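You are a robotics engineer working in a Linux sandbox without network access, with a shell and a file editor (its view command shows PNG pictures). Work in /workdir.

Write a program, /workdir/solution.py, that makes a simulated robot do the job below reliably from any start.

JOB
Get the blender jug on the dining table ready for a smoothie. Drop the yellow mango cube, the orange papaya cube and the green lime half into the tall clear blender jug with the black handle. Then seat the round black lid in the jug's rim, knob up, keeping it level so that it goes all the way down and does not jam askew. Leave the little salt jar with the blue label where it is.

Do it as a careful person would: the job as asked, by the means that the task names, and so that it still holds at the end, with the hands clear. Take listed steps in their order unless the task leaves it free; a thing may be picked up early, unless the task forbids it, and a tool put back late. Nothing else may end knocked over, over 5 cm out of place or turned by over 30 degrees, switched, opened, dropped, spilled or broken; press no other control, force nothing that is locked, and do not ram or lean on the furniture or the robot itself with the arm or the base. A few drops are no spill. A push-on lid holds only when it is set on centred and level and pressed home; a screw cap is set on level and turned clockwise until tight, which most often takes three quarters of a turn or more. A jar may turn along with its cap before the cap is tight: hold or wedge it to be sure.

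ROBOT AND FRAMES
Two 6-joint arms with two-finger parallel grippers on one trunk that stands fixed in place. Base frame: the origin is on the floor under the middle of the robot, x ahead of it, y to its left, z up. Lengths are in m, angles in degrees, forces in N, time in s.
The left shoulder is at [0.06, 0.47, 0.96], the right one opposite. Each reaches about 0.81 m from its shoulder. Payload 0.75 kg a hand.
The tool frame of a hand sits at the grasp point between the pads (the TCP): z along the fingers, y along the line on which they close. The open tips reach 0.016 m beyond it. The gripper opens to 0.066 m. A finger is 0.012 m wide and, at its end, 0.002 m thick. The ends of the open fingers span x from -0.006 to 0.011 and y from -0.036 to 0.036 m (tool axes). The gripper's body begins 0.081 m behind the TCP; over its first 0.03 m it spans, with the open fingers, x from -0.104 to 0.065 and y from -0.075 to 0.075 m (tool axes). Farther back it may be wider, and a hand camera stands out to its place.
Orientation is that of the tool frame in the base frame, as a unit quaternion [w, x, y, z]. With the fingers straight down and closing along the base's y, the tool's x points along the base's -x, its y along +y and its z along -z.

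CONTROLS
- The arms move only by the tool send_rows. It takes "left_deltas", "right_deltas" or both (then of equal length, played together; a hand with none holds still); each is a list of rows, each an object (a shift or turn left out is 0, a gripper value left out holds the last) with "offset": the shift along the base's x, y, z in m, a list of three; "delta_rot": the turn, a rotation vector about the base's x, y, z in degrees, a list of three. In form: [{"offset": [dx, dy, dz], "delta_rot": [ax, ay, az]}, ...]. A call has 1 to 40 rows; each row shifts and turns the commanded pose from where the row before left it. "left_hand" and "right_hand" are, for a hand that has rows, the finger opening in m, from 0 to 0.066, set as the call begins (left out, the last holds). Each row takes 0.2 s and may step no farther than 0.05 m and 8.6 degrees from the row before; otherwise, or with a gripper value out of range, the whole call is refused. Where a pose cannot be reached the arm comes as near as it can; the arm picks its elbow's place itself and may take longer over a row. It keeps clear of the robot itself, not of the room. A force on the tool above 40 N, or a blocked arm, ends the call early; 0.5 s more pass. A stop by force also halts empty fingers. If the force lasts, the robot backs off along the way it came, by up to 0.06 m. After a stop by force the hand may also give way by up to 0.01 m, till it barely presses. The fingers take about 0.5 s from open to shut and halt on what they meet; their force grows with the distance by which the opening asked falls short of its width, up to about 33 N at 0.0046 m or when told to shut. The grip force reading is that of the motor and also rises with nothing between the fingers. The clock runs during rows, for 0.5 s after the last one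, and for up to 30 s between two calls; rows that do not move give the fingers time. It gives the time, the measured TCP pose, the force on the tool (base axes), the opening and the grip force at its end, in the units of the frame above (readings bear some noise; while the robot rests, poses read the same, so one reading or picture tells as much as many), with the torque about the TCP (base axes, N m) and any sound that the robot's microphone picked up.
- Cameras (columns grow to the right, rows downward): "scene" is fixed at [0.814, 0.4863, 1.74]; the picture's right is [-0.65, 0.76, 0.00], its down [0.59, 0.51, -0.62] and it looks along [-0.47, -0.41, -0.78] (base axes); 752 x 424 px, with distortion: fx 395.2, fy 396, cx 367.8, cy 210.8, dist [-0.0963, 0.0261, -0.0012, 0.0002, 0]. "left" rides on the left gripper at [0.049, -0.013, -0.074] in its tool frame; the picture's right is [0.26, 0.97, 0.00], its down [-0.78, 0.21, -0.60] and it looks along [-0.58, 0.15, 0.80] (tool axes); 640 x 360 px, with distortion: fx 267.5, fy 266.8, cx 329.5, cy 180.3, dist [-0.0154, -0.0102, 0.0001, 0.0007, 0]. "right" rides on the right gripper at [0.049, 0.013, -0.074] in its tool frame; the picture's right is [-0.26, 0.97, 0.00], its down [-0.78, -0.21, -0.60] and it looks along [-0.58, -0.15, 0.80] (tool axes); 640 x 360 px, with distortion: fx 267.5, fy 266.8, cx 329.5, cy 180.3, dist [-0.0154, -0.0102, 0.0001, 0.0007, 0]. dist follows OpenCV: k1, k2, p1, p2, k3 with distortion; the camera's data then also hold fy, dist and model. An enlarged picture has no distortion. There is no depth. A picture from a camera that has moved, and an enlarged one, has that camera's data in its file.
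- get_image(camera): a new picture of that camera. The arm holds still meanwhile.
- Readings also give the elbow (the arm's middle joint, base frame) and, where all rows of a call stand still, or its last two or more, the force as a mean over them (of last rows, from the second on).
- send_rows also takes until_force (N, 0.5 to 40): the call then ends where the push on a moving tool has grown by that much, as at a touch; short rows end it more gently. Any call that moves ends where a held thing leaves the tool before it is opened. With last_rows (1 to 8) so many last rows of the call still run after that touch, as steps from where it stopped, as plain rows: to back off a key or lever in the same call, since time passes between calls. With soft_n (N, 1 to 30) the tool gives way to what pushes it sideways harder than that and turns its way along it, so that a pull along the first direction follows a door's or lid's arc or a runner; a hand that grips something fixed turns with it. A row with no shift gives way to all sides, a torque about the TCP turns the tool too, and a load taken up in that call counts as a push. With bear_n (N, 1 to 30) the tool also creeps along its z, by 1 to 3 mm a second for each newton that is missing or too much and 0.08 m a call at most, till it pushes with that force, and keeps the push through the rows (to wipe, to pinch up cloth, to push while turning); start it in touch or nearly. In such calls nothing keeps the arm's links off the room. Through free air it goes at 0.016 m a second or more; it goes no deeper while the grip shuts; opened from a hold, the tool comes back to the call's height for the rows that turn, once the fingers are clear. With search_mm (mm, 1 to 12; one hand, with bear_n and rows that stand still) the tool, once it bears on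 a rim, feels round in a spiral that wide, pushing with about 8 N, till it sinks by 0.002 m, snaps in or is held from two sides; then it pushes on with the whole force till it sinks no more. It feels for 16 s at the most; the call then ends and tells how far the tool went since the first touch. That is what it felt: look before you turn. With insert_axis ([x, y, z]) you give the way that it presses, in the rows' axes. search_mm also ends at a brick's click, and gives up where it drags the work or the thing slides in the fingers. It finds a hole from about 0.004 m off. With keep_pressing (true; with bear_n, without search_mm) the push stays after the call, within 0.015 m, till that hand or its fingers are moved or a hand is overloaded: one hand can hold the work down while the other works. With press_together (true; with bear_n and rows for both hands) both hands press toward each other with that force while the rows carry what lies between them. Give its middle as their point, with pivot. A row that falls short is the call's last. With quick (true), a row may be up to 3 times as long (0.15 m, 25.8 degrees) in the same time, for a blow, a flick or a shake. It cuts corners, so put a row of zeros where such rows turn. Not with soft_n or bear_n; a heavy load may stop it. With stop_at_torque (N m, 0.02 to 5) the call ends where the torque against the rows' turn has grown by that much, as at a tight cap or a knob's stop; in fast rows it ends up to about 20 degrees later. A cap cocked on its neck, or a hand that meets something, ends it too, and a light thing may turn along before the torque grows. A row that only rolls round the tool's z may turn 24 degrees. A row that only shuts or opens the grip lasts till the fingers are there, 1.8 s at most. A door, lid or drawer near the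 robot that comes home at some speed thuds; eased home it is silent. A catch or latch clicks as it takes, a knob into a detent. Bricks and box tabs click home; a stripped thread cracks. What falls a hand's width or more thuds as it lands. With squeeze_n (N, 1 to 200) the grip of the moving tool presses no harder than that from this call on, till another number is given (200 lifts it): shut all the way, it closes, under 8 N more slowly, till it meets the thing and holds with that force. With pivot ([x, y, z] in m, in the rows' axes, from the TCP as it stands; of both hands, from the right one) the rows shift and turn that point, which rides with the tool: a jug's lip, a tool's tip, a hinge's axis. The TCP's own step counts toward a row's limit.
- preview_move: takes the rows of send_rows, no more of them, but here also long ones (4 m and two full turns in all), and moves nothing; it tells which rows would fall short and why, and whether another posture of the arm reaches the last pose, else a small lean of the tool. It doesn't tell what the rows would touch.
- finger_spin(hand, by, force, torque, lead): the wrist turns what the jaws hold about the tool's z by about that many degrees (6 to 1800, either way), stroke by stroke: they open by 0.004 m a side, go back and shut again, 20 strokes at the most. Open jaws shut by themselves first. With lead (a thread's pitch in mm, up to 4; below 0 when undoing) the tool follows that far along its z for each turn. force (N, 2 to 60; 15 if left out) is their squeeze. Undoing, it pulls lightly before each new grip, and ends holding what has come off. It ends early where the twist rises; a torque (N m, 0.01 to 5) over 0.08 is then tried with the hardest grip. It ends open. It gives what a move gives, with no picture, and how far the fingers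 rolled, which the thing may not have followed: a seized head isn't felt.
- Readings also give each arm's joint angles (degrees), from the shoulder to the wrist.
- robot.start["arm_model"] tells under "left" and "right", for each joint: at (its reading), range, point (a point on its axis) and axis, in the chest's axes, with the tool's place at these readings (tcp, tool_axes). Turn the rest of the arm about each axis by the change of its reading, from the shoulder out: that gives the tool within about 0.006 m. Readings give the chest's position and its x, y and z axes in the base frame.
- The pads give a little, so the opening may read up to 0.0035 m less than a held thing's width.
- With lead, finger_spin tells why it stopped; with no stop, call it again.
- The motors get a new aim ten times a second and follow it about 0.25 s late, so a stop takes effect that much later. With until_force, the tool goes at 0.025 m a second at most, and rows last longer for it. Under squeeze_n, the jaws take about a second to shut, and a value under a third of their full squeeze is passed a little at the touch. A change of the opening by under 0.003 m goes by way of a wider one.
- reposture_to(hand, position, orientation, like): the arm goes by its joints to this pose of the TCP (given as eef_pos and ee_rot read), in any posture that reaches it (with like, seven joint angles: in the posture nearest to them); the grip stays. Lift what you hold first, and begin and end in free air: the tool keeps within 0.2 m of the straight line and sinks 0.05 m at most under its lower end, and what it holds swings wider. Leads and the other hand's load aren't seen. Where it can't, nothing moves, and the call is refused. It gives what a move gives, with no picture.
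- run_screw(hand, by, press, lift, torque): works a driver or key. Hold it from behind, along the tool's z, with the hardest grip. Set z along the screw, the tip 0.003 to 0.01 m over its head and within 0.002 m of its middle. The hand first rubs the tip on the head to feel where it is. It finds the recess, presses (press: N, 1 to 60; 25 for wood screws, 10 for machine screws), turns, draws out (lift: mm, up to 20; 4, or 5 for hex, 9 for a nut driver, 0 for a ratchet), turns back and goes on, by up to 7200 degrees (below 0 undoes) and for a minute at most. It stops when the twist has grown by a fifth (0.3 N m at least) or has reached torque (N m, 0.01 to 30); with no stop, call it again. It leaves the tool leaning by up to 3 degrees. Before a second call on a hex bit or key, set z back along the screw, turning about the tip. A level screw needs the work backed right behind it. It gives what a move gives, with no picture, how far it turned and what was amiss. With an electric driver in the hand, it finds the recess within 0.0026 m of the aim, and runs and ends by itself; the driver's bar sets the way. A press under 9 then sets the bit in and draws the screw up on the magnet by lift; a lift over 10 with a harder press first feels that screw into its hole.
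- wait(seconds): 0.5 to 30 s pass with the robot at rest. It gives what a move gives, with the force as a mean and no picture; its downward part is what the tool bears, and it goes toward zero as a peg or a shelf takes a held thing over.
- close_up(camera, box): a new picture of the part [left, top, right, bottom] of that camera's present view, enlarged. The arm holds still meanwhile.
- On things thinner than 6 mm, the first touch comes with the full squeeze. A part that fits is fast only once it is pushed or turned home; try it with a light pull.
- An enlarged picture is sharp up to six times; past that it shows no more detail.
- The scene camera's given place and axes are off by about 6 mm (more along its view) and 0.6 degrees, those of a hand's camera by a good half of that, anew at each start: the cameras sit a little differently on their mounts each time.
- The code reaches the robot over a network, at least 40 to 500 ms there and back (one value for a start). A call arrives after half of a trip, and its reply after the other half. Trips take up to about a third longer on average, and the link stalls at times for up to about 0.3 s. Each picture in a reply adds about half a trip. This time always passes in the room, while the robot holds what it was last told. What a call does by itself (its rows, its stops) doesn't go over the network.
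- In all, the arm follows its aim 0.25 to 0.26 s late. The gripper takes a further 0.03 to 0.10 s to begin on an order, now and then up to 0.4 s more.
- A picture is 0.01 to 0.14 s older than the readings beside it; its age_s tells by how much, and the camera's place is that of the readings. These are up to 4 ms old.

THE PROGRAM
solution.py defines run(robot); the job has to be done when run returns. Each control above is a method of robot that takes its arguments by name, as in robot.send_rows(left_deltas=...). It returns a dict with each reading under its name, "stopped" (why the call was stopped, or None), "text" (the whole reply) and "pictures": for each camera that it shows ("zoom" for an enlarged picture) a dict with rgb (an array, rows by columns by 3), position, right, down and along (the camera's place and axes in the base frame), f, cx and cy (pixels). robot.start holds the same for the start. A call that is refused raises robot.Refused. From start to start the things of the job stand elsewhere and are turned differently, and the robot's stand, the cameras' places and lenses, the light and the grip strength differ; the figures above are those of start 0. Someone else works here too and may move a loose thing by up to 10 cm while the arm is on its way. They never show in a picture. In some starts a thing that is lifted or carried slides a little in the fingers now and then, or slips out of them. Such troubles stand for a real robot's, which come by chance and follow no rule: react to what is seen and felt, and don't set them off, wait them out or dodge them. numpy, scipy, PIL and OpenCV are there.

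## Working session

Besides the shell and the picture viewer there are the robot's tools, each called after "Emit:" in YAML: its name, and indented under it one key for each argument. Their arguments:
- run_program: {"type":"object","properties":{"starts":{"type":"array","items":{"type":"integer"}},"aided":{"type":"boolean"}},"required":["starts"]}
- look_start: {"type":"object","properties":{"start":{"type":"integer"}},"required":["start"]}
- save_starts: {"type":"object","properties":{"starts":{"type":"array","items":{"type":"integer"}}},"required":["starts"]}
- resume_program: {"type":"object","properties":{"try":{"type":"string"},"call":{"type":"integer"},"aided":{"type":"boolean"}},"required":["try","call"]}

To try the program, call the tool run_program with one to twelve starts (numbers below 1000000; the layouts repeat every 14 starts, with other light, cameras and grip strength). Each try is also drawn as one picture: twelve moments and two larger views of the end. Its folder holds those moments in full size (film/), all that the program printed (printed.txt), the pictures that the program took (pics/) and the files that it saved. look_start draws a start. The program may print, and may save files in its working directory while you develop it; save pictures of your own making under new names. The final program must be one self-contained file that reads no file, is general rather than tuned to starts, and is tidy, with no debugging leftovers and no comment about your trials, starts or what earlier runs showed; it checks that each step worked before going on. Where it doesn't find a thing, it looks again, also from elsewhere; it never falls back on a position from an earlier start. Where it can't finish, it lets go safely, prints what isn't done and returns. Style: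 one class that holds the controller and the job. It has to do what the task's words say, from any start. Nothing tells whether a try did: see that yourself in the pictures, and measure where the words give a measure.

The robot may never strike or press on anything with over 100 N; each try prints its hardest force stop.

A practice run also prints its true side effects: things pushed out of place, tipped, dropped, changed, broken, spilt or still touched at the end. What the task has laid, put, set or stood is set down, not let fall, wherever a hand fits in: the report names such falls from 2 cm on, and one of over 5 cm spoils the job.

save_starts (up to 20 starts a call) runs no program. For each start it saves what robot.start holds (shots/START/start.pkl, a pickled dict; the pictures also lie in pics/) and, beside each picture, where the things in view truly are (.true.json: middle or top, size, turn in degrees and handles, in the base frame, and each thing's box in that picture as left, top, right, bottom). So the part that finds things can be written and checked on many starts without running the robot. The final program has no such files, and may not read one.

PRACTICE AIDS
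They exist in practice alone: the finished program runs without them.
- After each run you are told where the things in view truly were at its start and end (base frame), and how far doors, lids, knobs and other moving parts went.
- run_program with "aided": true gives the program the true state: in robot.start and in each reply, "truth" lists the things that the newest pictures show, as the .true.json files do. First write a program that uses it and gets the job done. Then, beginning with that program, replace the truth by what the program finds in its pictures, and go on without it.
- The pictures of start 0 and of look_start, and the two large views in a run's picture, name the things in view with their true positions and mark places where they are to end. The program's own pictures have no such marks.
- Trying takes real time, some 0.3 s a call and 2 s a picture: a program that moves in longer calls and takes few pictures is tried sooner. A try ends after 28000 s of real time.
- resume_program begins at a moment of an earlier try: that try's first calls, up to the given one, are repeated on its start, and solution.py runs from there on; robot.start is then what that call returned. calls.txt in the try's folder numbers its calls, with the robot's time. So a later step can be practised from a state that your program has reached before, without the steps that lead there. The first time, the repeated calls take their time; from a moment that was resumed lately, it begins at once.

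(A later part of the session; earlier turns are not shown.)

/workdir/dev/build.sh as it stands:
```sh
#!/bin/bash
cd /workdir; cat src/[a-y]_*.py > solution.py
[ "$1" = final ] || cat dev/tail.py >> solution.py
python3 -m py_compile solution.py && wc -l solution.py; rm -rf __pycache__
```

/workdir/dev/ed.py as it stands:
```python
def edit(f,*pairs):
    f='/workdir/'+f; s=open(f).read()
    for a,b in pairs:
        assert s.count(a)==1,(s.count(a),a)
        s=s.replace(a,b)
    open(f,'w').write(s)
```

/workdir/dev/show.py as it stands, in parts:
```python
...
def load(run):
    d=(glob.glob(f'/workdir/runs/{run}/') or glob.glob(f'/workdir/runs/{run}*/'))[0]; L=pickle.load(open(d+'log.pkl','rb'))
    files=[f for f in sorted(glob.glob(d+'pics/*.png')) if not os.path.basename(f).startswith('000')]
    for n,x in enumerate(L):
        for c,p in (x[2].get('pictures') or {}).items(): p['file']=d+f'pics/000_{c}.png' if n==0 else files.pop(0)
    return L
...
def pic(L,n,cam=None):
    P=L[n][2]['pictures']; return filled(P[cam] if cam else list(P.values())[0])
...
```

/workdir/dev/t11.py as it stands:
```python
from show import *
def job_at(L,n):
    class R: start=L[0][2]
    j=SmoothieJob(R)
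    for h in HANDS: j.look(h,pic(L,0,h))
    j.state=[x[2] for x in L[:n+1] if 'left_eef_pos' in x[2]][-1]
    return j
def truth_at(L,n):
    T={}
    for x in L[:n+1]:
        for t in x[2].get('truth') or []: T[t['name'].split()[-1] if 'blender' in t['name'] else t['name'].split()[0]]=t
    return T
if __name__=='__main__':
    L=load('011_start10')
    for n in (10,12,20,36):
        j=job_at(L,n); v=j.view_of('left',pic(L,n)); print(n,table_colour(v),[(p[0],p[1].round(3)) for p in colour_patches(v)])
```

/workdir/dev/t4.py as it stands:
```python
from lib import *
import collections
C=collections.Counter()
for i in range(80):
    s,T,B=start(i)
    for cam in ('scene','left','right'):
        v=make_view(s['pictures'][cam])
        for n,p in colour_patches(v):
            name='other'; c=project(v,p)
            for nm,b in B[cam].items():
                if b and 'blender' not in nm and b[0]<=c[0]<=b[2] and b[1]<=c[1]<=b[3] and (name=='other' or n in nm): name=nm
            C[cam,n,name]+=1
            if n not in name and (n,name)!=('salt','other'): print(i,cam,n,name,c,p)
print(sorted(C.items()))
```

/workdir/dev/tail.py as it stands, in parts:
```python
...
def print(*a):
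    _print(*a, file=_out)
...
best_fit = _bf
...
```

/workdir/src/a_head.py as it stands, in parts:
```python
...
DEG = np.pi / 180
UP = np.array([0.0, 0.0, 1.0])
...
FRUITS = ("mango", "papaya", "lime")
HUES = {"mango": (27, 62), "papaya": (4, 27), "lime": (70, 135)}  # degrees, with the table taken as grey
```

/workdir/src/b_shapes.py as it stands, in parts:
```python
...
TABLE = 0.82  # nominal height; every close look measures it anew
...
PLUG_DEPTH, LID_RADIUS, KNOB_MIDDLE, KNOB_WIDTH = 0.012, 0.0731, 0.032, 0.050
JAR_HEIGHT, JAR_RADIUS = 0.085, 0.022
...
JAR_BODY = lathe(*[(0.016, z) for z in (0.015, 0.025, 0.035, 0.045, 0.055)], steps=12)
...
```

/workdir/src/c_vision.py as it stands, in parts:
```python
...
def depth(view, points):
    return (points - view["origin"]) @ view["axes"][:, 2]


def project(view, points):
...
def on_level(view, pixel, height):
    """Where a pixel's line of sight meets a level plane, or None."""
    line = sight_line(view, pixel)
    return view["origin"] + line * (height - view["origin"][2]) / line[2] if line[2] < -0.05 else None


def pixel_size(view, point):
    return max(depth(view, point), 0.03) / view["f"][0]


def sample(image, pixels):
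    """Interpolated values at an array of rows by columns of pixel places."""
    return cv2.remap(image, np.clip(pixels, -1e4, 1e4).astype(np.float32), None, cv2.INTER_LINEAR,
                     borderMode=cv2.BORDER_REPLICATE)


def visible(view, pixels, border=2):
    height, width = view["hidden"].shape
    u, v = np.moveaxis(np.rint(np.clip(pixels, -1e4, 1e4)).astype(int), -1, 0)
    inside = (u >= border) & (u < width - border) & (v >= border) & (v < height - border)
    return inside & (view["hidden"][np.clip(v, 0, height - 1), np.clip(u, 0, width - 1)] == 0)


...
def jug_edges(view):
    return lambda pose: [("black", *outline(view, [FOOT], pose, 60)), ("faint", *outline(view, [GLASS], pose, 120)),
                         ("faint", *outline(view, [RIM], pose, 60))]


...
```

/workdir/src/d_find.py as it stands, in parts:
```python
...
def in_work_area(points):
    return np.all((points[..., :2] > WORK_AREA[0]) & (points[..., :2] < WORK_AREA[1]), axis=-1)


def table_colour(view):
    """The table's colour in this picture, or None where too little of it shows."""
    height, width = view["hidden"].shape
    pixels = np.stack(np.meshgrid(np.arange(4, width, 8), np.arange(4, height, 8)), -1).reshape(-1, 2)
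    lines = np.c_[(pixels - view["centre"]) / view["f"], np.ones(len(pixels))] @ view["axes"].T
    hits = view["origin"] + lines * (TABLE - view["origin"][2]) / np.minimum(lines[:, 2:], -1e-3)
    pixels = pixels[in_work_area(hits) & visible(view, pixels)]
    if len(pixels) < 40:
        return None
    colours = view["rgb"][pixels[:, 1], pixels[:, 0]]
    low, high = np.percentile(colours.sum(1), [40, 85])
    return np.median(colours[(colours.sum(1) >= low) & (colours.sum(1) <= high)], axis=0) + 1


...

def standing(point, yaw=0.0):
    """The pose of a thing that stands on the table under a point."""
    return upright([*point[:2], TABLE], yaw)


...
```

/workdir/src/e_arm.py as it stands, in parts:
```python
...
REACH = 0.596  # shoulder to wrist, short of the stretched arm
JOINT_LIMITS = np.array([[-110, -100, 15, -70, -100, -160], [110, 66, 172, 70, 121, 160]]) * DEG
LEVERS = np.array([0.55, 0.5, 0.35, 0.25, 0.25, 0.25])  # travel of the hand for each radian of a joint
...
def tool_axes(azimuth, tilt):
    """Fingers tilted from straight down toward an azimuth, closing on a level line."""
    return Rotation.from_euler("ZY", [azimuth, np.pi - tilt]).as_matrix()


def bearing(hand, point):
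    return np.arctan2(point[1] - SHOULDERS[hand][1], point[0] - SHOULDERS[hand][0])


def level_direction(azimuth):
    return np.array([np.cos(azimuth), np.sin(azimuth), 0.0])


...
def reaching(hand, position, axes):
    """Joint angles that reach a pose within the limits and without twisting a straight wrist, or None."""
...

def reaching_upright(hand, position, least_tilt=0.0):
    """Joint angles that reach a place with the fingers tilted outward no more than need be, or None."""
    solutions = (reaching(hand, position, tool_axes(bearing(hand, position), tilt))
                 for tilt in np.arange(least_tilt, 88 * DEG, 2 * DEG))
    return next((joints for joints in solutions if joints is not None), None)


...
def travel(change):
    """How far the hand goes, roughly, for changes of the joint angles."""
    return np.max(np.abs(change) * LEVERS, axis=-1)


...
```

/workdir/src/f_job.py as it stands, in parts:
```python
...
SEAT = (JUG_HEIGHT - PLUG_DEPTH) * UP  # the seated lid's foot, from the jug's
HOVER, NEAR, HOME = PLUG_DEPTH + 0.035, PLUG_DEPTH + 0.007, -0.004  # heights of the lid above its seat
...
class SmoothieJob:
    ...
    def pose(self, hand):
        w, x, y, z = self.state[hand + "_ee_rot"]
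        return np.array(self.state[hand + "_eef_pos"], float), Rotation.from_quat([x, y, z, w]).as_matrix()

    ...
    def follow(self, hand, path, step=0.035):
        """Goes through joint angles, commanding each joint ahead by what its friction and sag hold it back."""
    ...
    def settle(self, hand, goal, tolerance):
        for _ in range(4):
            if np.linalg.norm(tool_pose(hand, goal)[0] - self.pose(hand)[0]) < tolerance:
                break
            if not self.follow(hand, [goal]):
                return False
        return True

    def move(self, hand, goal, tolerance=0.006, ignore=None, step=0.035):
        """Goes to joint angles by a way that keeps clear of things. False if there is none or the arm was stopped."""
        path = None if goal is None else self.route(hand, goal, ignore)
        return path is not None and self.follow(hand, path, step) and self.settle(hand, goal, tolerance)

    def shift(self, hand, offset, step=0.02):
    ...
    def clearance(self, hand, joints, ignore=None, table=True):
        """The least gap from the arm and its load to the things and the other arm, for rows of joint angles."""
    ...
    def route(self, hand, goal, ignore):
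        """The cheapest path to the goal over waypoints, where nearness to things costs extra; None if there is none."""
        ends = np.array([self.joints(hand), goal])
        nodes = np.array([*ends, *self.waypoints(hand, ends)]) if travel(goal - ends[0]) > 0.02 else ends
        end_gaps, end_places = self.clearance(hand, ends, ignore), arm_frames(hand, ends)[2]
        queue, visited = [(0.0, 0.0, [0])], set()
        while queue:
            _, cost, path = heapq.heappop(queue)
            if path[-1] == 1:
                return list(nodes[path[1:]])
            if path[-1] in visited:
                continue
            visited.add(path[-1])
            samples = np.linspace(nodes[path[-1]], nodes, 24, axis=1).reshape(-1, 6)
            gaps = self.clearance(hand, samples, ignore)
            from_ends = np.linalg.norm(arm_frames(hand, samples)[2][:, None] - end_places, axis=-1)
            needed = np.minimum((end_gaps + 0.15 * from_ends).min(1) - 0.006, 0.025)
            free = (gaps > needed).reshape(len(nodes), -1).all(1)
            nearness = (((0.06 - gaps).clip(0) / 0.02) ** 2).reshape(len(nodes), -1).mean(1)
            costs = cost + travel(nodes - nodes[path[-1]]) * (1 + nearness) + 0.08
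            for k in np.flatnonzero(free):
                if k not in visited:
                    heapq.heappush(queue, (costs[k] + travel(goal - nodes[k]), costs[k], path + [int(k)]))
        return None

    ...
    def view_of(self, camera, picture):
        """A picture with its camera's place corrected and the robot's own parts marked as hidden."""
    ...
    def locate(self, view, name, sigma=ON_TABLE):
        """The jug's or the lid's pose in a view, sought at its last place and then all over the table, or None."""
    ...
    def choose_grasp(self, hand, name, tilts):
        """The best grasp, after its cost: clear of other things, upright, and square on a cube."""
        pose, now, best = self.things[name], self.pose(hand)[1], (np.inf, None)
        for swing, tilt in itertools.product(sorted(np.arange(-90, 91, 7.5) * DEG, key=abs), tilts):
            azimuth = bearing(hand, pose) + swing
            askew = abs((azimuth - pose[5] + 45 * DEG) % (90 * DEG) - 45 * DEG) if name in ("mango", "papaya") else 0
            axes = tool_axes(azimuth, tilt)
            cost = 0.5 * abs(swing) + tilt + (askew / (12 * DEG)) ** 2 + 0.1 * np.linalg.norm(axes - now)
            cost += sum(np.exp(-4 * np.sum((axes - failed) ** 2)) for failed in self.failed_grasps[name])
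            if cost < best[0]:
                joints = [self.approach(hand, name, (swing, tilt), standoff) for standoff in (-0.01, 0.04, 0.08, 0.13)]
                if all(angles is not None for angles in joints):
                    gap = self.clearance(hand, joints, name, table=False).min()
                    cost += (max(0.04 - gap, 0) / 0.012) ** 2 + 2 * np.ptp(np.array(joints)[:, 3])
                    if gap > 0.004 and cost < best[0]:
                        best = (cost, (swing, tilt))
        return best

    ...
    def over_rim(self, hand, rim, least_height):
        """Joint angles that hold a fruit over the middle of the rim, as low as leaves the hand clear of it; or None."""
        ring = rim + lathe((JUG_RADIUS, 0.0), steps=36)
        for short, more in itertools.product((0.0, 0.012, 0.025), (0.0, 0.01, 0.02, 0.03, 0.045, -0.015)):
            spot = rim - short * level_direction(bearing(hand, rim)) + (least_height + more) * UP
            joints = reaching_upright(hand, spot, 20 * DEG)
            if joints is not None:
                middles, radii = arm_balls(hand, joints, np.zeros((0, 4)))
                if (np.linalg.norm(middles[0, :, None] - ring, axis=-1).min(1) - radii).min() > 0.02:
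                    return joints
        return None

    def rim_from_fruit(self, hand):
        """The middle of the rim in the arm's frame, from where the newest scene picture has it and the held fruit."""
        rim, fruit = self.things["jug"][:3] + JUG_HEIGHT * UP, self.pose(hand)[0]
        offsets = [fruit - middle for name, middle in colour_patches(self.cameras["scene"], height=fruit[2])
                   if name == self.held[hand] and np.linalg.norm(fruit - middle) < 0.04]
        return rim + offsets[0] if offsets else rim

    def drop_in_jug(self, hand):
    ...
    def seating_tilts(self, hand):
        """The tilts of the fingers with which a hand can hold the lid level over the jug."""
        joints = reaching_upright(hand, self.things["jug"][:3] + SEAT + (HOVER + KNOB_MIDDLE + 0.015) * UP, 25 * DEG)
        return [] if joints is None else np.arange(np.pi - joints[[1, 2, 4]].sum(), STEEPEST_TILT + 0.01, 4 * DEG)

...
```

View /workdir/pics/a.png

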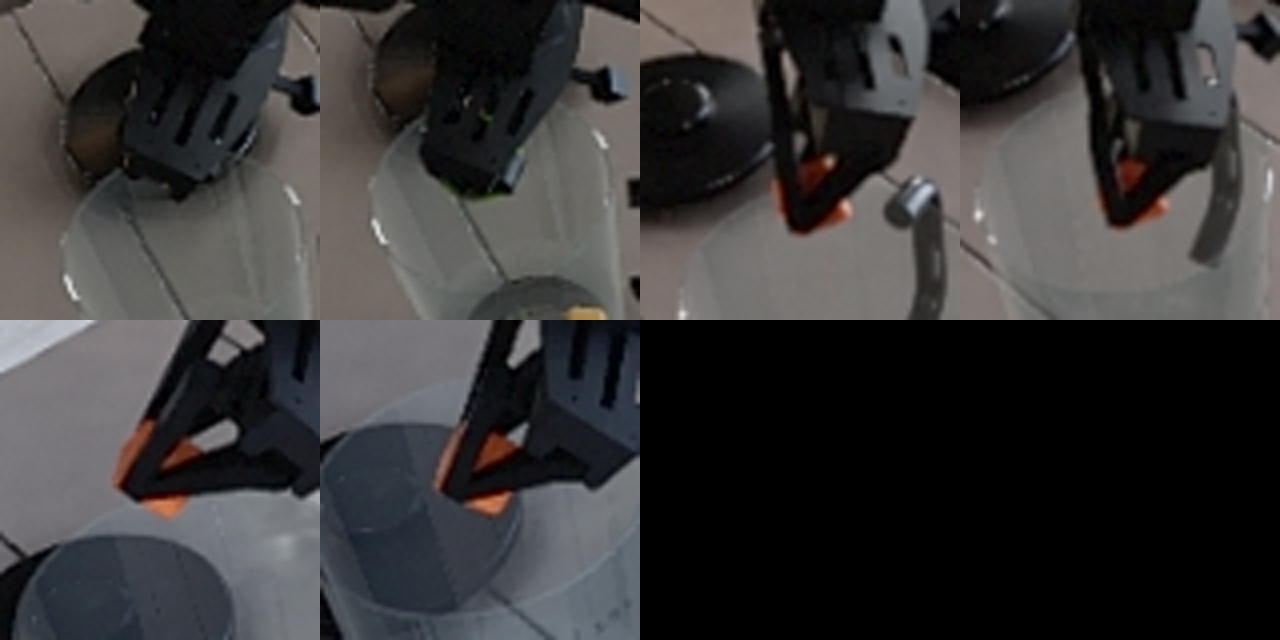

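```bash
cd /workdir/dev && python3 - <<'E'
from ed import edit
s=open('/workdir/src/d_find.py').read()
a=s.index('def table_colour'); b=s.index('def standing')
s=s[:a]+'''def relative_colours(view):
    """The picture divided by the table's colour in it, or None where too little of the table shows."""
    height, width = view["hidden"].shape
    pixels = np.stack(np.meshgrid(np.arange(4, width, 8), np.arange(4, height, 8)), -1).reshape(-1, 2)
    lines = np.c_[(pixels - view["centre"]) / view["f"], np.ones(len(pixels))] @ view["axes"].T
    hits = view["origin"] + lines * (TABLE - view["origin"][2]) / np.minimum(lines[:, 2:], -1e-3)
    pixels = pixels[in_work_area(hits) & visible(view, pixels)]
    if len(pixels) < 40:
        return None
    colours = view["rgb"][pixels[:, 1], pixels[:, 0]]
    low, high = np.percentile(colours.sum(1), [40, 85])
    table = np.median(colours[(colours.sum(1) >= low) & (colours.sum(1) <= high)], axis=0) + 1
    return (cv2.GaussianBlur(view["rgb"], (0, 0), 0.7) / table).astype(np.float32)


def true_area(view, pixel_count, point):
    """The area, square to the line of sight, of a patch of pixels that shows something at a point."""
    return pixel_count * pixel_size(view, point) ** 2 * depth(view, point) / np.linalg.norm(point - view["origin"])


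def is_salt_cap(view, relative, pixel, pixel_count, brightness):
    """Whether a yellow patch is the salt jar's cap, which is duller than the mango and has blue and white under it."""
    top = on_level(view, pixel, TABLE + JAR_HEIGHT)
    if top is None:
        return False
    pixels = project(view, JAR_BODY + [*top[:2], TABLE])
    red, _, blue = sample(relative, pixels[None])[0].T
    shown = visible(view, pixels)
    label = shown & ((blue > 1.5 * red) & (blue > 0.5) | (blue > red) & (blue > 1.45))
    may_be_as_large = true_area(view, pixel_count, top) > 6e-4 or not visible(view, pixel, border=10)
    bluish = np.where(shown, (blue > 1.15 * red) & (blue > 0.45), may_be_as_large)
    return label.mean() > 0.15 or (bluish.mean() > 0.12 and brightness < 1.33)


def colour_patches(view, least_saturation=0.5):
    """The names and middles of the coloured things in the work area, the largest first."""
    relative = relative_colours(view)
    if relative is None:
        return []
    hue, saturation, value = cv2.split(cv2.cvtColor(relative, cv2.COLOR_RGB2HSV))
    patches = []
    for colour, (low, high) in HUES.items():
        vivid = (saturation > least_saturation) & (value > 0.33)
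        if colour == "lime":  # its cut side is pale
            vivid |= (saturation > 0.17) & (value > 1.25)
        mask = (vivid & (hue > low) & (hue <= high)).astype(np.uint8)
        count, labels, stats, middles = cv2.connectedComponentsWithStats(
            cv2.morphologyEx(mask, cv2.MORPH_OPEN, np.ones((3, 3))))
        for k in range(1, count):
            spot, pixel_count = on_level(view, middles[k], TABLE + 0.011), stats[k, cv2.CC_STAT_AREA]
            area = 0.0 if spot is None else true_area(view, pixel_count, spot)
            if not 1.5e-4 < area < 4e-3 or np.mean(saturation[labels == k] > least_saturation) < 0.05:
                continue
            name, brightness = colour, np.percentile(value[labels == k], 85)
            if colour == "mango" and is_salt_cap(view, relative, middles[k], pixel_count, brightness):
                name, spot = "salt", on_level(view, middles[k], TABLE + JAR_HEIGHT - 0.006)
            if in_work_area(spot) and brightness > (0.5 if name in ("lime", "salt") else 0.75):
                patches.append((area, name, spot))
    return [patch[1:] for patch in sorted(patches, key=lambda patch: -patch[0])]


def held_fruit(view, name, near):
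    """Where a picture shows a fruit that is held near a point, or None. The fingers may cut it into pieces."""
    relative, (low, high) = relative_colours(view), HUES[name]
    if relative is None:
        return None
    hue, saturation, value = cv2.split(cv2.cvtColor(relative, cv2.COLOR_RGB2HSV))
    pixels = np.argwhere((hue > low) & (hue <= high) & (saturation > 0.6) & (value > 0.45))[:, ::-1]
    pixels = pixels[np.linalg.norm(pixels - project(view, near), axis=1) * pixel_size(view, near) < 0.055]
    if true_area(view, len(pixels), near) < 6e-5:
        return None
    middle, radius = cv2.minEnclosingCircle(pixels.astype(np.float32))
    return on_level(view, middle, near[2]) if 0.009 < radius * pixel_size(view, near) < 0.034 else None


'''+s[b:]
open('/workdir/src/d_find.py','w').write(s)
edit('src/e_arm.py',
('''JOINT_LIMITS =''','''EASY_ELBOW = 48 * DEG  # any straighter and the joints' friction reads as a large force on the tool
JOINT_LIMITS ='''),
('''def reaching_upright(hand, position, least_tilt=0.0):
    """Joint angles that reach a place with the fingers tilted outward no more than need be, or None."""
    solutions = (reaching(hand, position, tool_axes(bearing(hand, position), tilt))
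                 for tilt in np.arange(least_tilt, 88 * DEG, 2 * DEG))
    return next((joints for joints in solutions if joints is not None), None)
''','''def reaching_upright(hand, position, least_tilt=0.0, easy_tilt=70 * DEG):
    """Joint angles that reach a place with the fingers tilted outward no more than need be, or None.

    Up to the easy tilt, the fingers rather tilt more than the arm stretches.
    """
    for tilt in np.arange(least_tilt, 88 * DEG, 2 * DEG):
        joints = reaching(hand, position, tool_axes(bearing(hand, position), tilt))
        if joints is not None and (joints[2] > EASY_ELBOW or tilt > easy_tilt):
            return joints
    return None


def strain(joints):
    """How far an arm is stretched, from 0 with an easy elbow to 1 at its reach, for rows of joint angles."""
    return ((EASY_ELBOW - np.atleast_2d(joints)[:, 2]).clip(0) / (16 * DEG)) ** 2
'''))
edit('src/f_job.py',
('''        path = None if goal is None else self.route(hand, goal, ignore)
        return path is not None and self.follow(hand, path, step) and self.settle(hand, goal, tolerance)
''','''        for slowing in (1, 2, 3):
            path = None if goal is None else self.route(hand, goal, ignore)
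            if path is None:
                return False
            if self.follow(hand, path, step / slowing) and self.settle(hand, goal, tolerance):
                return True
            if not self.stopped_by_friction(hand):
                break
        return False

    def stopped_by_friction(self, hand):
        """Whether the last stop was for the force that a stretched arm reads, with nothing near enough to touch."""
        joints = self.joints(hand)
        return ("force" in (self.state["stopped"] or "") and joints[2] < EASY_ELBOW + 15 * DEG
                and self.clearance(hand, joints)[0] > 0.015)
'''),
('''            nearness = (((0.06 - gaps).clip(0) / 0.02) ** 2).reshape(len(nodes), -1).mean(1)
            costs = cost + travel(nodes - nodes[path[-1]]) * (1 + nearness) + 0.08
''','''            extra = (((0.06 - gaps).clip(0) / 0.02) ** 2 + strain(samples)).reshape(len(nodes), -1).mean(1)
            costs = cost + travel(nodes - nodes[path[-1]]) * (1 + extra) + 0.08
'''),
('''        """The cheapest path to the goal over waypoints, where nearness to things costs extra; None if there is none."""''',
 '''        """The cheapest path to the goal over waypoints, or None. Nearness to things and strain cost extra."""'''),
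('''                    cost += (max(0.04 - gap, 0) / 0.012) ** 2 + 2 * np.ptp(np.array(joints)[:, 3])
''','''                    cost += (max(0.04 - gap, 0) / 0.012) ** 2 + 2 * np.ptp(np.array(joints)[:, 3])
                    cost += 0.4 * strain(joints).max()
'''),
('''            joints = reaching_upright(hand, spot, 20 * DEG)
''','''            joints = reaching_upright(hand, spot, 30 * DEG)
'''),
('''        offsets = [fruit - middle for name, middle in colour_patches(self.cameras["scene"], height=fruit[2])
                   if name == self.held[hand] and np.linalg.norm(fruit - middle) < 0.04]
        return rim + offsets[0] if offsets else rim
''','''        seen = held_fruit(self.cameras["scene"], self.held[hand], fruit)
        return rim if seen is None else rim + fruit - seen
'''),
('''        joints = reaching_upright(hand, self.things["jug"][:3] + SEAT + (HOVER + KNOB_MIDDLE + 0.015) * UP, 25 * DEG)
''','''        knob = self.things["jug"][:3] + SEAT + (HOVER + KNOB_MIDDLE + 0.015) * UP
        joints = reaching_upright(hand, knob, 25 * DEG, 48 * DEG)
'''),
)
E
sed -i 's/table_colour(v),//' t11.py; ./build.sh; python3 t4.py | tail -2; python3 - <<'E'
from t11 import *
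import re
for d in sorted(glob.glob('/workdir/runs/016_start*')):
    run=os.path.basename(d); L=load(run); txt=open(d+'/trace.txt').read(); row=[]
    for m in re.finditer(r'\[ *(\d+) t *[\d.]+\] rim_from_fruit',txt):
        n=int(m[1]); j=job_at(L,n); v=j.view_of('scene',pic(L,n)); T=truth_at(L,n); name=[k for k in FRUITS if T[k]['centre'][2]>1][0]
        ax=np.array(T['jug']['centre'])-.0253*level_direction(T['jug']['yaw']*DEG); j.things['jug']=standing(ax)
        if not row:
            f=best_fit(v,jug_edges(v),[j.things['jug']],(0.02, 0.02, 0.012, 0.012, 0.012, 1e-3),.015); dz=TABLE-f.pose[2]
        v['origin'][2]+=dz; jug=j.locate(v,'jug'); p=j.pose('left')[0]
        s=held_fruit(v,name,p+(jug[:3]-ax)*(1,1,0))
        row.append(name[0]+(' none' if s is None else str(np.round(1e3*((s-jug[:3])-(np.array(T[name]['centre'])-ax))[:2]).astype(int))))
    print(run,' '.join(row))
E
```

```text
1398 solution.py
[(('left', 'lime', 'lime half'), 72), (('left', 'mango', 'mango chunk'), 76), (('left', 'papaya', 'papaya chunk'), 73), (('left', 'salt', 'other'), 67), (('scene', 'lime', 'lime half'), 80), (('scene', 'mango', 'mango chunk'), 80), (('scene', 'papaya', 'papaya chunk'), 80), (('scene', 'salt', 'other'), 75)]
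016_start10 m[ 3 -2] m[ 1 -2] p[ 2 -1] p[ 2 -2] l[11 -6] l[10 -1]
016_start11 m[ 5 -3] m[ 5 -5] p[ 5 -4] p[ 4 -2] l[12 -8] l[10 -7]
016_start13 m[-8 -9] m[-5 -5] p[ 1 -2] p[ 0 -5] l[7 0] l[ 5 -5]
016_start2 m none m none p none p none p none l none l none l none
016_start3 m[ 5 -1] m[ 4 -1] p[ 4 -5] p[ 3 -1] l[11 -7] l[ 9 -4]
016_start4 m[ 9 -2] m[ 7 -1] p[ 4 -2] p[10 -7] l[16 -5] l[15 -5]
016_start5 m[6 9] m[4 8] p none p[ 2 11] l[16 17] l[18 16]
016_start6 m[1 3] m[2 4] p[3 8] p[ 3 16] l[11  5] l[12  6] l[11  6] l[13  7]
016_start8 m[ 8 -6] m[ 7 -6] p[ 6 -3] p[ 5 -3] l[10 -6] l[11 -6]
```

Emit:
run_program:
  starts: [2,6,19,24,27,33,63,48,53,77,55,76]
  aided: true

```text
start 2: the program ran to its end; ended at 179 s after 118 calls; force stops 0; side effects: none; picture: runs/017_start2/film.png
truly, at the start (base frame, m): mango chunk middle [0.402, 0.282, 0.831], turned 124.0 degrees; blender jug middle [0.469, 0.075, 0.923], turned 159.0 degrees; papaya chunk middle [0.498, 0.241, 0.831], turned -53.0 degrees; lime half middle [0.376, 0.42, 0.833], turned 57.0 degrees; blender lid middle [0.43, -0.185, 0.839], turned 106.0 degrees
truly, at the end (base frame, m): mango chunk middle [0.526, 0.061, 0.859], turned -7.0 degrees; blender jug middle [0.469, 0.075, 0.923], turned 159.0 degrees; papaya chunk middle [0.499, 0.035, 0.859], turned -68.0 degrees; lime half middle [0.477, 0.082, 0.862], turned 84.0 degrees; blender lid middle [0.492, 0.064, 1.032], turned 117.0 degrees
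[101 t151.5] measure_lid (1.1 -3.3 44.8)(-0.8 -0.2) TRUE (0.4 -6.9 43.5) tilt 1 | s (1.1 -3.3 44.8)(-0.8 -0.2) 0.95/89 0.83/134 | 
[105 t155.6] measure_lid (-0.8 0.7 18.9)(0.2 0.0) TRUE (-1.6 -2.9 17.5) tilt 0 | s (-0.8 0.7 18.9)(0.2 0.0) 0.95/89 0.87/104 | l N
[108 t160.1] measure_lid (1.0 1.0 2.4)(0.3 -0.0) TRUE (0.4 -2.9 0.5) tilt 1 | s (1.0 1.0 2.4)(0.3 -0.0) 0.95/89 0.90/96 | l None 0
[111 t163.0] measure_lid (0.1 0.5 1.9)(-0.0 0.2) TRUE (0.4 -2.9 -0.5) tilt 0 | s (0.1 0.5 1.9)(-0.0 0.2) 0.95/89 0.90/96 | l None 
[117 t173.6] measure_lid (0.3 0.0 0.7)(-0.4 0.1) TRUE (-0.6 -1.9 -0.5) tilt 0 | s (0.3 0.0 0.7)(-0.4 0.1) 0.93/116 0.87/92 | l Non
The lid is seated.
pictures 53 calls 118 time 178.6

start 6: the program ran to its end; ended at 183 s after 124 calls; force stops 0; side effects: none; picture: runs/017_start6/film.png
truly, at the start (base frame, m): mango chunk middle [0.31, 0.143, 0.831], turned -41.0 degrees; blender jug middle [0.52, -0.019, 0.923], turned -177.0 degrees; papaya chunk middle [0.412, 0.126, 0.831], turned 134.0 degrees; lime half middle [0.3, 0.236, 0.833], turned -86.0 degrees; blender lid middle [0.505, -0.218, 0.839], turned 40.0 degrees
truly, at the end (base frame, m): mango chunk middle [0.573, 0.004, 0.858], turned 126.0 degrees; blender jug middle [0.52, -0.019, 0.923], turned -177.0 degrees; papaya chunk middle [0.515, -0.03, 0.858], turned -68.0 degrees; lime half middle [0.548, -0.017, 0.874], turned -99.0 degrees; blender lid middle [0.543, -0.017, 1.032], turned -36.0 degrees
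The lid is seated.
pictures 54 calls 124 time 183.1

start 19: the program ran to its end; ended at 199 s after 128 calls; force stops 0; side effects: none; picture: runs/017_start19/film.png
truly, at the start (base frame, m): mango chunk middle [0.423, 0.385, 0.831], turned 76.0 degrees; blender jug middle [0.48, 0.12, 0.923], turned -157.0 degrees; papaya chunk middle [0.477, 0.292, 0.831], turned -82.0 degrees; lime half middle [0.319, 0.434, 0.833], turned -112.0 degrees; blender lid middle [0.366, -0.21, 0.839], turned 15.0 degrees
truly, at the end (base frame, m): mango chunk middle [0.528, 0.109, 0.858], turned 143.0 degrees; blender jug middle [0.48, 0.12, 0.923], turned -157.0 degrees; papaya chunk middle [0.505, 0.165, 0.86], turned 92.0 degrees; lime half middle [0.482, 0.124, 0.863], turned -85.0 degrees; blender lid middle [0.504, 0.128, 1.032], turned 43.0 degrees
[ 56 t 85.3] look_closely l lime NOT SEEN 0.89 58
[ 60 t 89.0] look_closely l lime NOT SEEN 0.66 82
The lid is seated.
pictures 56 calls 128 time 199.3

start 24: the program ran to its end; ended at 169 s after 118 calls; force stops 0; side effects: none; picture: runs/017_start24/film.png
truly, at the start (base frame, m): mango chunk middle [0.403, 0.243, 0.831], turned -27.0 degrees; blender jug middle [0.566, 0.046, 0.923], turned -5.0 degrees; papaya chunk middle [0.49, 0.255, 0.831], turned -48.0 degrees; lime half middle [0.318, 0.364, 0.833], turned -7.0 degrees; blender lid middle [0.359, -0.081, 0.839], turned 101.0 degrees
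truly, at the end (base frame, m): mango chunk middle [0.542, 0.082, 0.858], turned -179.0 degrees; blender jug middle [0.566, 0.046, 0.923], turned -5.0 degrees; papaya chunk middle [0.574, 0.049, 0.858], turned 87.0 degrees; lime half middle [0.519, 0.04, 0.863], turned -7.0 degrees; blender lid middle [0.54, 0.049, 1.032], turned 123.0 degrees
The lid is seated.
pictures 50 calls 118 time 169.3

start 27: the program ran to its end; ended at 233 s after 153 calls; force stops 0; side effects: none; picture: runs/017_start27/film.png
truly, at the start (base frame, m): mango chunk middle [0.37, 0.374, 0.831], turned -138.0 degrees; blender jug middle [0.616, 0.07, 0.923], turned -39.0 degrees; papaya chunk middle [0.636, 0.36, 0.831], turned -100.0 degrees; lime half middle [0.295, 0.409, 0.833], turned -143.0 degrees; blender lid middle [0.382, -0.204, 0.839], turned -30.0 degrees
truly, at the end (base frame, m): mango chunk middle [0.596, 0.054, 0.858], turned -92.0 degrees; blender jug middle [0.617, 0.071, 0.923], turned -39.0 degrees; papaya chunk middle [0.593, 0.116, 0.859], turned 161.0 degrees; lime half middle [0.573, 0.089, 0.873], turned -161.0 degrees; blender lid middle [0.595, 0.087, 1.032], turned -2.0 degrees
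   .. call 25 heard thud DROP mango z 1.048 r 14 tilt 45 jug moved (1.0 1.0 0.0)
[112 t182.5] measure_lid (-11.4 10.0 56.4)(-1.0 -0.1) TRUE (-15.3 7.1 59.5) tilt 1 | s None 0.78/190 0.47/7 | r (-11.4 10.0 56.4)(
[119 t190.1] measure_lid (-1.0 -1.5 49.5)(-0.3 0.0) TRUE (-4.3 -2.9 52.5) tilt 0 | s None 0.77/159 0.36/19 | r (-1.0 -1.5 49.5)(-0
[126 t197.8] measure_lid (-3.9 -1.2 20.9)(0.6 0.8) TRUE (-3.3 -1.9 21.5) tilt 0 | s None 0.77/153 0.62/8 | r (-3.9 -1.2 20.9)(0.6 
[133 t204.7] measure_lid (3.2 0.5 22.3)(-0.8 -0.7) TRUE (2.7 0.1 23.5) tilt 2 | s None 0.77/137 0.64/9 | r (3.2 0.5 22.3)(-0.8 -0.
[140 t211.4] measure_lid (1.2 0.0 24.4)(-0.4 -0.7) TRUE (0.7 -0.9 25.5) tilt 1 | s None 0.79/143 0.64/9 | r (1.2 0.0 24.4)(-0.4 -0
[143 t215.3] measure_lid (3.2 1.7 -2.9)(0.6 -0.2) TRUE (0.7 1.1 -0.5) tilt 0 | s None 0.75/136 0.67/10 | r (3.2 1.7 -2.9)(0.6 -0.2
[146 t218.1] measure_lid (0.2 2.3 -2.3)(0.1 -0.2) TRUE (-2.3 0.1 0.5) tilt 0 | s None 0.74/104 0.67/10 | r (0.2 2.3 -2.3)(0.1 -0.2
The lid is seated.
pictures 60 calls 153 time 232.9

start 33: the program ran to its end; ended at 233 s after 133 calls; force stops 0; side effects: none; picture: runs/017_start33/film.png
truly, at the start (base frame, m): mango chunk middle [0.423, 0.385, 0.831], turned 76.0 degrees; blender jug middle [0.48, 0.12, 0.923], turned -157.0 degrees; papaya chunk middle [0.477, 0.292, 0.831], turned -82.0 degrees; lime half middle [0.319, 0.434, 0.833], turned -112.0 degrees; blender lid middle [0.366, -0.21, 0.839], turned 15.0 degrees
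truly, at the end (base frame, m): mango chunk middle [0.475, 0.12, 0.859], turned 178.0 degrees; blender jug middle [0.48, 0.12, 0.923], turned -157.0 degrees; papaya chunk middle [0.483, 0.155, 0.86], turned 22.0 degrees; lime half middle [0.477, 0.132, 0.886], turned -138.0 degrees; blender lid middle [0.505, 0.128, 1.032], turned 39.0 degrees
[ 84 t148.6] grip lid -> False width 0.0659
[ 84 t148.6] take lid FAILED
The lid is seated.
pictures 57 calls 133 time 232.7

start 63: the program ran to its end; ended at 158 s after 107 calls; force stops 0; side effects: none; picture: runs/017_start63/film.png
truly, at the start (base frame, m): mango chunk middle [0.387, 0.042, 0.831], turned -136.0 degrees; blender jug middle [0.595, -0.005, 0.923], turned 98.0 degrees; papaya chunk middle [0.606, 0.314, 0.831], turned -27.0 degrees; lime half middle [0.295, 0.272, 0.833], turned -129.0 degrees; blender lid middle [0.406, -0.207, 0.839], turned 79.0 degrees
truly, at the end (base frame, m): mango chunk middle [0.592, -0.064, 0.858], turned 168.0 degrees; blender jug middle [0.595, -0.005, 0.923], turned 98.0 degrees; papaya chunk middle [0.614, 0.001, 0.858], turned -24.0 degrees; lime half middle [0.6, -0.029, 0.873], turned -150.0 degrees; blender lid middle [0.598, -0.028, 1.032], turned 83.0 degrees
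The lid is seated.
pictures 47 calls 107 time 158.1

start 48: the program ran to its end; ended at 265 s after 160 calls; force stops 0; side effects: none; picture: runs/017_start48/film.png
truly, at the start (base frame, m): mango chunk middle [0.31, 0.143, 0.831], turned -41.0 degrees; blender jug middle [0.52, -0.019, 0.923], turned -177.0 degrees; papaya chunk middle [0.412, 0.126, 0.831], turned 134.0 degrees; lime half middle [0.3, 0.236, 0.833], turned -86.0 degrees; blender lid middle [0.505, -0.218, 0.839], turned 40.0 degrees
truly, at the end (base frame, m): mango chunk middle [0.561, -0.047, 0.858], turned 29.0 degrees; blender jug middle [0.52, -0.019, 0.923], turned -177.0 degrees; papaya chunk middle [0.578, -0.003, 0.86], turned -153.0 degrees; lime half middle [0.521, -0.017, 0.863], turned -78.0 degrees; blender lid middle [0.545, -0.016, 1.032], turned 27.0 degrees
[112 t182.8] put_down -> True
The lid is seated.
pictures 61 calls 160 time 264.9

start 53: the program ran to its end; ended at 152 s after 108 calls; force stops 0; side effects: none; picture: runs/017_start53/film.png
truly, at the start (base frame, m): mango chunk middle [0.375, 0.174, 0.831], turned 102.0 degrees; blender jug middle [0.469, -0.005, 0.923], turned -55.0 degrees; papaya chunk middle [0.514, 0.169, 0.831], turned -136.0 degrees; lime half middle [0.363, 0.365, 0.833], turned -21.0 degrees; blender lid middle [0.469, -0.246, 0.839], turned -97.0 degrees
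truly, at the end (base frame, m): mango chunk middle [0.424, 0.004, 0.857], turned 109.0 degrees; blender jug middle [0.469, -0.005, 0.923], turned -55.0 degrees; papaya chunk middle [0.483, 0.008, 0.859], turned 23.0 degrees; lime half middle [0.461, 0.046, 0.864], turned -69.0 degrees; blender lid middle [0.456, 0.013, 1.032], turned -76.0 degrees
The lid is seated.
pictures 49 calls 108 time 152.2

start 77: the program ran to its end; ended at 190 s after 125 calls; force stops 0; side effects: none; picture: runs/017_start77/film.png
truly, at the start (base frame, m): mango chunk middle [0.387, 0.042, 0.831], turned -136.0 degrees; blender jug middle [0.595, -0.005, 0.923], turned 98.0 degrees; papaya chunk middle [0.606, 0.314, 0.831], turned -27.0 degrees; lime half middle [0.295, 0.272, 0.833], turned -129.0 degrees; blender lid middle [0.406, -0.207, 0.839], turned 79.0 degrees
truly, at the end (base frame, m): mango chunk middle [0.565, -0.023, 0.858], turned -101.0 degrees; blender jug middle [0.595, -0.005, 0.923], turned 98.0 degrees; papaya chunk middle [0.602, 0.004, 0.858], turned 171.0 degrees; lime half middle [0.612, -0.045, 0.863], turned 178.0 degrees; blender lid middle [0.598, -0.03, 1.032], turned 83.0 degrees
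   !! call 56 STOPPED stopped in row 6 (left hand): the held thing left the tool; the commanded pose is now the measured one
The lid is seated.
pictures 54 calls 125 time 189.5

start 55: the program ran to its end; ended at 240 s after 145 calls; force stops 0; side effects: none; picture: runs/017_start55/film.png
truly, at the start (base frame, m): mango chunk middle [0.37, 0.374, 0.831], turned -138.0 degrees; blender jug middle [0.616, 0.07, 0.923], turned -39.0 degrees; papaya chunk middle [0.636, 0.36, 0.831], turned -100.0 degrees; lime half middle [0.295, 0.409, 0.833], turned -143.0 degrees; blender lid middle [0.382, -0.204, 0.839], turned -30.0 degrees
truly, at the end (base frame, m): mango chunk middle [0.628, 0.103, 0.861], turned 32.0 degrees; blender jug middle [0.616, 0.07, 0.923], turned -39.0 degrees; papaya chunk middle [0.616, 0.06, 0.857], turned -55.0 degrees; lime half middle [0.589, 0.087, 0.873], turned -168.0 degrees; blender lid middle [0.595, 0.086, 1.032], turned 9.0 degrees
The lid is seated.
pictures 57 calls 145 time 239.6

start 76: the program ran to its end; ended at 205 s after 141 calls; force stops 0; side effects: none; picture: runs/017_start76/film.png
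truly, at the start (base frame, m): mango chunk middle [0.31, 0.143, 0.831], turned -41.0 degrees; blender jug middle [0.52, -0.019, 0.923], turned -177.0 degrees; papaya chunk middle [0.412, 0.126, 0.831], turned 134.0 degrees; lime half middle [0.3, 0.236, 0.833], turned -86.0 degrees; blender lid middle [0.505, -0.218, 0.839], turned 40.0 degrees
truly, at the end (base frame, m): mango chunk middle [0.512, -0.013, 0.857], turned 84.0 degrees; blender jug middle [0.52, -0.019, 0.923], turned -177.0 degrees; papaya chunk middle [0.545, -0.053, 0.86], turned 88.0 degrees; lime half middle [0.567, -0.011, 0.863], turned -89.0 degrees; blender lid middle [0.542, -0.019, 1.032], turned 52.0 degrees
   !! call 74 STOPPED stopped in row 7 (left hand): the held thing left the tool; the commanded pose is now the measured one
[ 76 t104.1] grip lime -> False width 0.0657
[ 76 t104.1] take lime FAILED
The lid is seated.
pictures 55 calls 141 time 204.6
```

```bash
cd /workdir/runs && echo 2; grep -A3 "post_watcher" 017_start2/trace.txt | cut -c1-200; echo 33; grep " lid" 017_start33/trace.txt | grep -v measure | cut -c1-150; echo 48; grep -A40 "DROP lime" 017_start48/trace.txt | grep -v "LOST" | head -24 | cut -c1-190; echo 19; grep "lime" 017_start19/trace.txt | cut -c1-150; echo 77; grep -B3 -A6 STOPPED 017_start77/trace.txt | cut -c1-150
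```

```text
2
[ 97 t143.6] post_watcher scene (3.0 -7.2 -0.7) (0.4 -0.3) left (394.4 -440.2 5.0) (9.5 0.5) 0.90/220 0.62/152
[101 t151.5] measure_lid (1.1 -3.3 44.8)(-0.8 -0.2) TRUE (0.4 -6.9 43.5) tilt 1 | s (1.1 -3.3 44.8)(-0.8 -0.2) 0.95/89 0.83/134 | l None 0.83/134 0.00/0
[105 t155.6] measure_lid (-0.8 0.7 18.9)(0.2 0.0) TRUE (-1.6 -2.9 17.5) tilt 0 | s (-0.8 0.7 18.9)(0.2 0.0) 0.95/89 0.87/104 | l None 0.87/104 0.60/15
[108 t160.1] measure_lid (1.0 1.0 2.4)(0.3 -0.0) TRUE (0.4 -2.9 0.5) tilt 1 | s (1.0 1.0 2.4)(0.3 -0.0) 0.95/89 0.90/96 | l None 0.90/96 0.66/21
33
[  2 t  0.0] survey jug(1.8 0.9 0.0) lime(2.7 -4.0 0.0) salt(637.3 301.1 820.0) papaya(-1.6 -0.8 0.0) mango(-4.5 -0.1 0.0) lid(4.5 2.6 0.5) shift (0.0
[ 75 t130.2] look_closely l lid tilt 54 in tool (-18.7 2.5 119.1) vs true (6.9 -0.5 10.2) lean/yaw (-3.2 0.7 -0.0) share 0.74
[ 78 t136.6] look_closely l lid tilt 59 in tool (2.8 -0.5 38.8) vs true (6.5 1.7 8.4) lean/yaw (-3.6 1.0 -0.0) share 0.87
[ 81 t141.0] look_closely l lid tilt 59 in tool (0.6 -1.8 0.2) vs true (5.8 1.4 7.7) lean/yaw (-2.3 1.9 0.0) share 0.72
[ 84 t148.6] grip lid -> False width 0.0659
[ 84 t148.6] take lid FAILED
[ 90 t166.0] look_closely l lid tilt 55 in tool (-13.4 -0.5 115.6) vs true (6.4 0.1 9.6) lean/yaw (-3.2 0.9 0.0) share 0.77
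[ 93 t171.8] look_closely l lid tilt 55 in tool (1.4 -1.8 39.5) vs true (5.1 0.8 8.1) lean/yaw (-3.3 1.5 -0.0) share 0.72
[ 95 t177.2] look_closely l lid tilt 55 in tool (-0.7 -0.3 0.6) vs true (4.9 0.5 7.8) lean/yaw (-2.9 1.5 -0.0) share 0.76
[ 97 t182.8] grip lid -> True width 0.0498
The lid is seated.
48
   .. call 87 heard thud DROP lime z 1.043 r 7 tilt 48 jug moved (0.0 0.0 0.0)
[ 87 t140.8] release l at (546.1 -3.3 1044.1) tilt 48 jug est (1.6 7.5 0.0) shift (-15.8 20.6 -3.4)
[ 94 t152.8] look_closely r lid tilt 25 in tool (1.3 -0.2 113.6) vs true (-1.8 3.3 1.6) lean/yaw (0.7 3.6 -0.0) share 0.85
[ 96 t155.4] look_closely r lid tilt 25 in tool (4.5 -3.3 37.6) vs true (-0.3 -0.7 1.3) lean/yaw (1.1 3.4 -0.0) share 0.91
[100 t160.4] move r ok=True calls 4 at (494.5 -234.2 903.2) err (-0.8 0.4 -0.2)
[101 t160.4] look_closely r lid tilt 25 in tool (-0.7 -1.0 39.9) vs true (0.0 -0.3 1.6) lean/yaw (1.1 3.5 -0.0) share 0.88
[105 t166.5] move r ok=True calls 4 at (504.0 -220.7 867.1) err (-0.3 -1.1 -0.3)
[106 t166.5] look_closely r lid tilt 25 in tool (-2.1 -1.8 1.2) vs true (1.5 -1.3 1.0) lean/yaw (1.1 3.1 -0.0) share 0.84
[108 t170.6] grip lid -> True width 0.0503
[111 t180.9] release r at (347.3 97.6 865.6) tilt 25 jug est (-0.6 0.7 0.0) shift (-18.0 13.3 -3.4)
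[112 t182.8] put_down -> True
[118 t197.9] look_closely r lid tilt 49 in tool (5.1 -11.8 123.5) vs true (8.8 -8.3 -6.6) lean/yaw (-0.9 3.0 0.0) share 0.88
[121 t202.1] look_closely r lid tilt 49 in tool (1.0 0.5 37.7) vs true (8.4 -9.9 -5.2) lean/yaw (-0.0 2.0 -0.0) share 0.85
[124 t206.4] look_closely r lid tilt 49 in tool (0.1 1.1 -0.4) vs true (8.2 -9.5 -4.5) lean/yaw (-0.0 2.4 -0.0) share 0.74
[126 t212.2] grip lid -> True width 0.0496
[133 t223.2] post_watcher scene (8.8 -7.4 -1.6) (0.0 -0.8) left (-14.7 6.5 -8.0) (-0.0 3.4) 0.89/217 0.82/201
[138 t234.9] move r ok=True calls 5 at (552.0 -28.7 1100.8) err (0.4 0.0 -3.9)
[140 t234.9] measure_lid (8.7 -3.2 40.4)(-2.3 -0.4) TRUE (7.7 -3.3 41.5) tilt 2 | s (9.3 -0.8 43.5)(-2.4 0.1) 0.95/89 0.82/120 | l (8.5 -3.4 40.6)(-2.1 -0.7) 0.96/111 0.79/155
[147 t243.4] measure_lid (0.3 -1.0 22.9)(0.4 -0.1) TRUE (-1.3 -1.3 24.5) tilt 1 | s (-0.2 -2.8 20.2)(-0.3 0.5) 0.87/82 0.82/102 | l (0.1 -0.9 23.0)(0.7 -0.5) 0.91/103 0.80/145
[150 t247.6] measure_lid (-0.3 1.3 -0.9)(-0.1 -0.4) TRUE (-1.3 0.7 0.5) tilt 1 | s (0.1 3.3 1.6)(0.0 0.0) 0.94/90 0.81/79 | l (0.2 0.4 -1.1)(-0.1 -0.9) 0.94/101 0.77/107
[153 t249.8] measure_lid (-0.1 1.8 -1.6)(-0.4 0.2) TRUE (-0.3 1.7 -0.5) tilt 0 | s (0.6 4.7 2.4)(-0.1 0.7) 0.95/89 0.82/79 | l (0.7 0.7 -2.1)(-0.4 -0.3) 0.94/101 0.77/106
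[154 t251.9] press_lid_home -> True
[155 t253.6] release r at (544.2 -26.3 1060.3) tilt 51 jug est (1.7 -4.7 2.6) shift (-8.9 5.6 -3.4)
[159 t260.2] measure_lid (0.4 1.8 -1.8)(-0.6 0.2) TRUE (-0.3 1.7 -0.5) tilt 0 | s (0.2 1.4 -2.6)(-0.9 0.8) 0.91/114 0.81/78 | l (0.8 1.2 -2.1)(-0.4 -0.3) 0.91/121 0.75/104
19
[  2 t  0.0] survey jug(1.1 -11.9 0.0) papaya(2.5 -12.4 0.0) mango(-1.4 -12.3 0.0) lime(10.2 -15.1 0.0) salt(642.6 284.8 820.0) lid(1.7 -9.7 0.5) shif
[ 54 t 82.7] look_closely l lime tilt 1 in tool (3.0 -16.2 119.3) vs true (2.0 -14.5 -4.4) lean/yaw (-0.0 0.0 -0.0) share 0.89
[ 56 t 85.3] look_closely l lime NOT SEEN 0.89 58
[ 60 t 89.0] look_closely l lime NOT SEEN 0.66 82
[ 63 t 91.8] look_closely l lime tilt 1 in tool (7.6 -1.5 127.9) vs true (-1.0 -17.8 -3.7) lean/yaw (0.0 -0.0 -0.0) share 0.92
[ 67 t 97.8] look_closely l lime tilt 0 in tool (8.3 5.2 39.3) vs true (-1.7 -9.5 -2.3) lean/yaw (-0.0 0.1 -0.0) share 0.89
[ 69 t 99.1] look_closely l lime tilt 0 in tool (-1.0 -1.1 39.8) vs true (-0.7 -9.8 -1.9) lean/yaw (-0.0 0.1 -0.0) share 0.89
[ 72 t102.9] look_closely l lime tilt 0 in tool (3.5 3.4 0.6) vs true (-0.5 -5.4 -1.7) lean/yaw (0.0 0.1 0.0) share 0.75
[ 74 t104.5] look_closely l lime tilt 0 in tool (1.0 -0.2 -0.1) vs true (-0.3 -5.4 -1.1) lean/yaw (-0.0 0.1 0.0) share 0.80
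[ 76 t108.7] grip lime -> True width 0.0494
   .. call 82 heard thud DROP lime z 1.035 r 29 tilt 31 jug moved (0.0 0.0 0.0)
77
[ 50 t 73.3] look_closely l lime tilt 0 in tool (-3.5 -5.8 38.1) vs true (2.6 3.2 -3.1) lean/yaw (0.0 0.0 0.0) share 0.88
[ 52 t 74.5] look_closely l lime tilt 0 in tool (1.3 -0.0 37.6) vs true (2.8 3.5 -2.2) lean/yaw (-0.0 0.0 0.0) share 0.83
[ 54 t 76.8] look_closely l lime tilt 1 in tool (-0.4 -1.1 2.4) vs true (2.4 1.9 -3.2) lean/yaw (0.1 0.1 0.0) share 0.82
   !! call 56 STOPPED stopped in row 6 (left hand): the held thing left the tool; the commanded pose is now the measured one
[ 57 t 81.5] grip lime -> True width 0.013
[ 62 t 91.8] move l ok=True calls 5 at (585.8 -24.7 1103.1) err (-0.4 0.5 3.1)
[ 63 t 93.1] release l at (585.0 -24.8 1104.9) tilt 70 jug est (-12.3 4.8 0.0) shift (-9.3 9.4 4.1)
[ 68 t102.7] look_closely l lime tilt 1 in tool (0.3 3.9 118.4) vs true (4.7 7.3 -6.9) lean/yaw (0.0 0.0 -0.0) share 0.92
[ 70 t105.2] look_closely l lime tilt 0 in tool (-0.1 -5.0 38.3) vs true (3.0 3.5 -3.5) lean/yaw (0.0 0.0 -0.0) share 0.82
[ 73 t107.3] look_closely l lime tilt 0 in tool (-0.2 -0.8 39.2) vs true (3.2 3.4 -3.0) lean/yaw (0.0 0.0 0.0) share 0.86
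```

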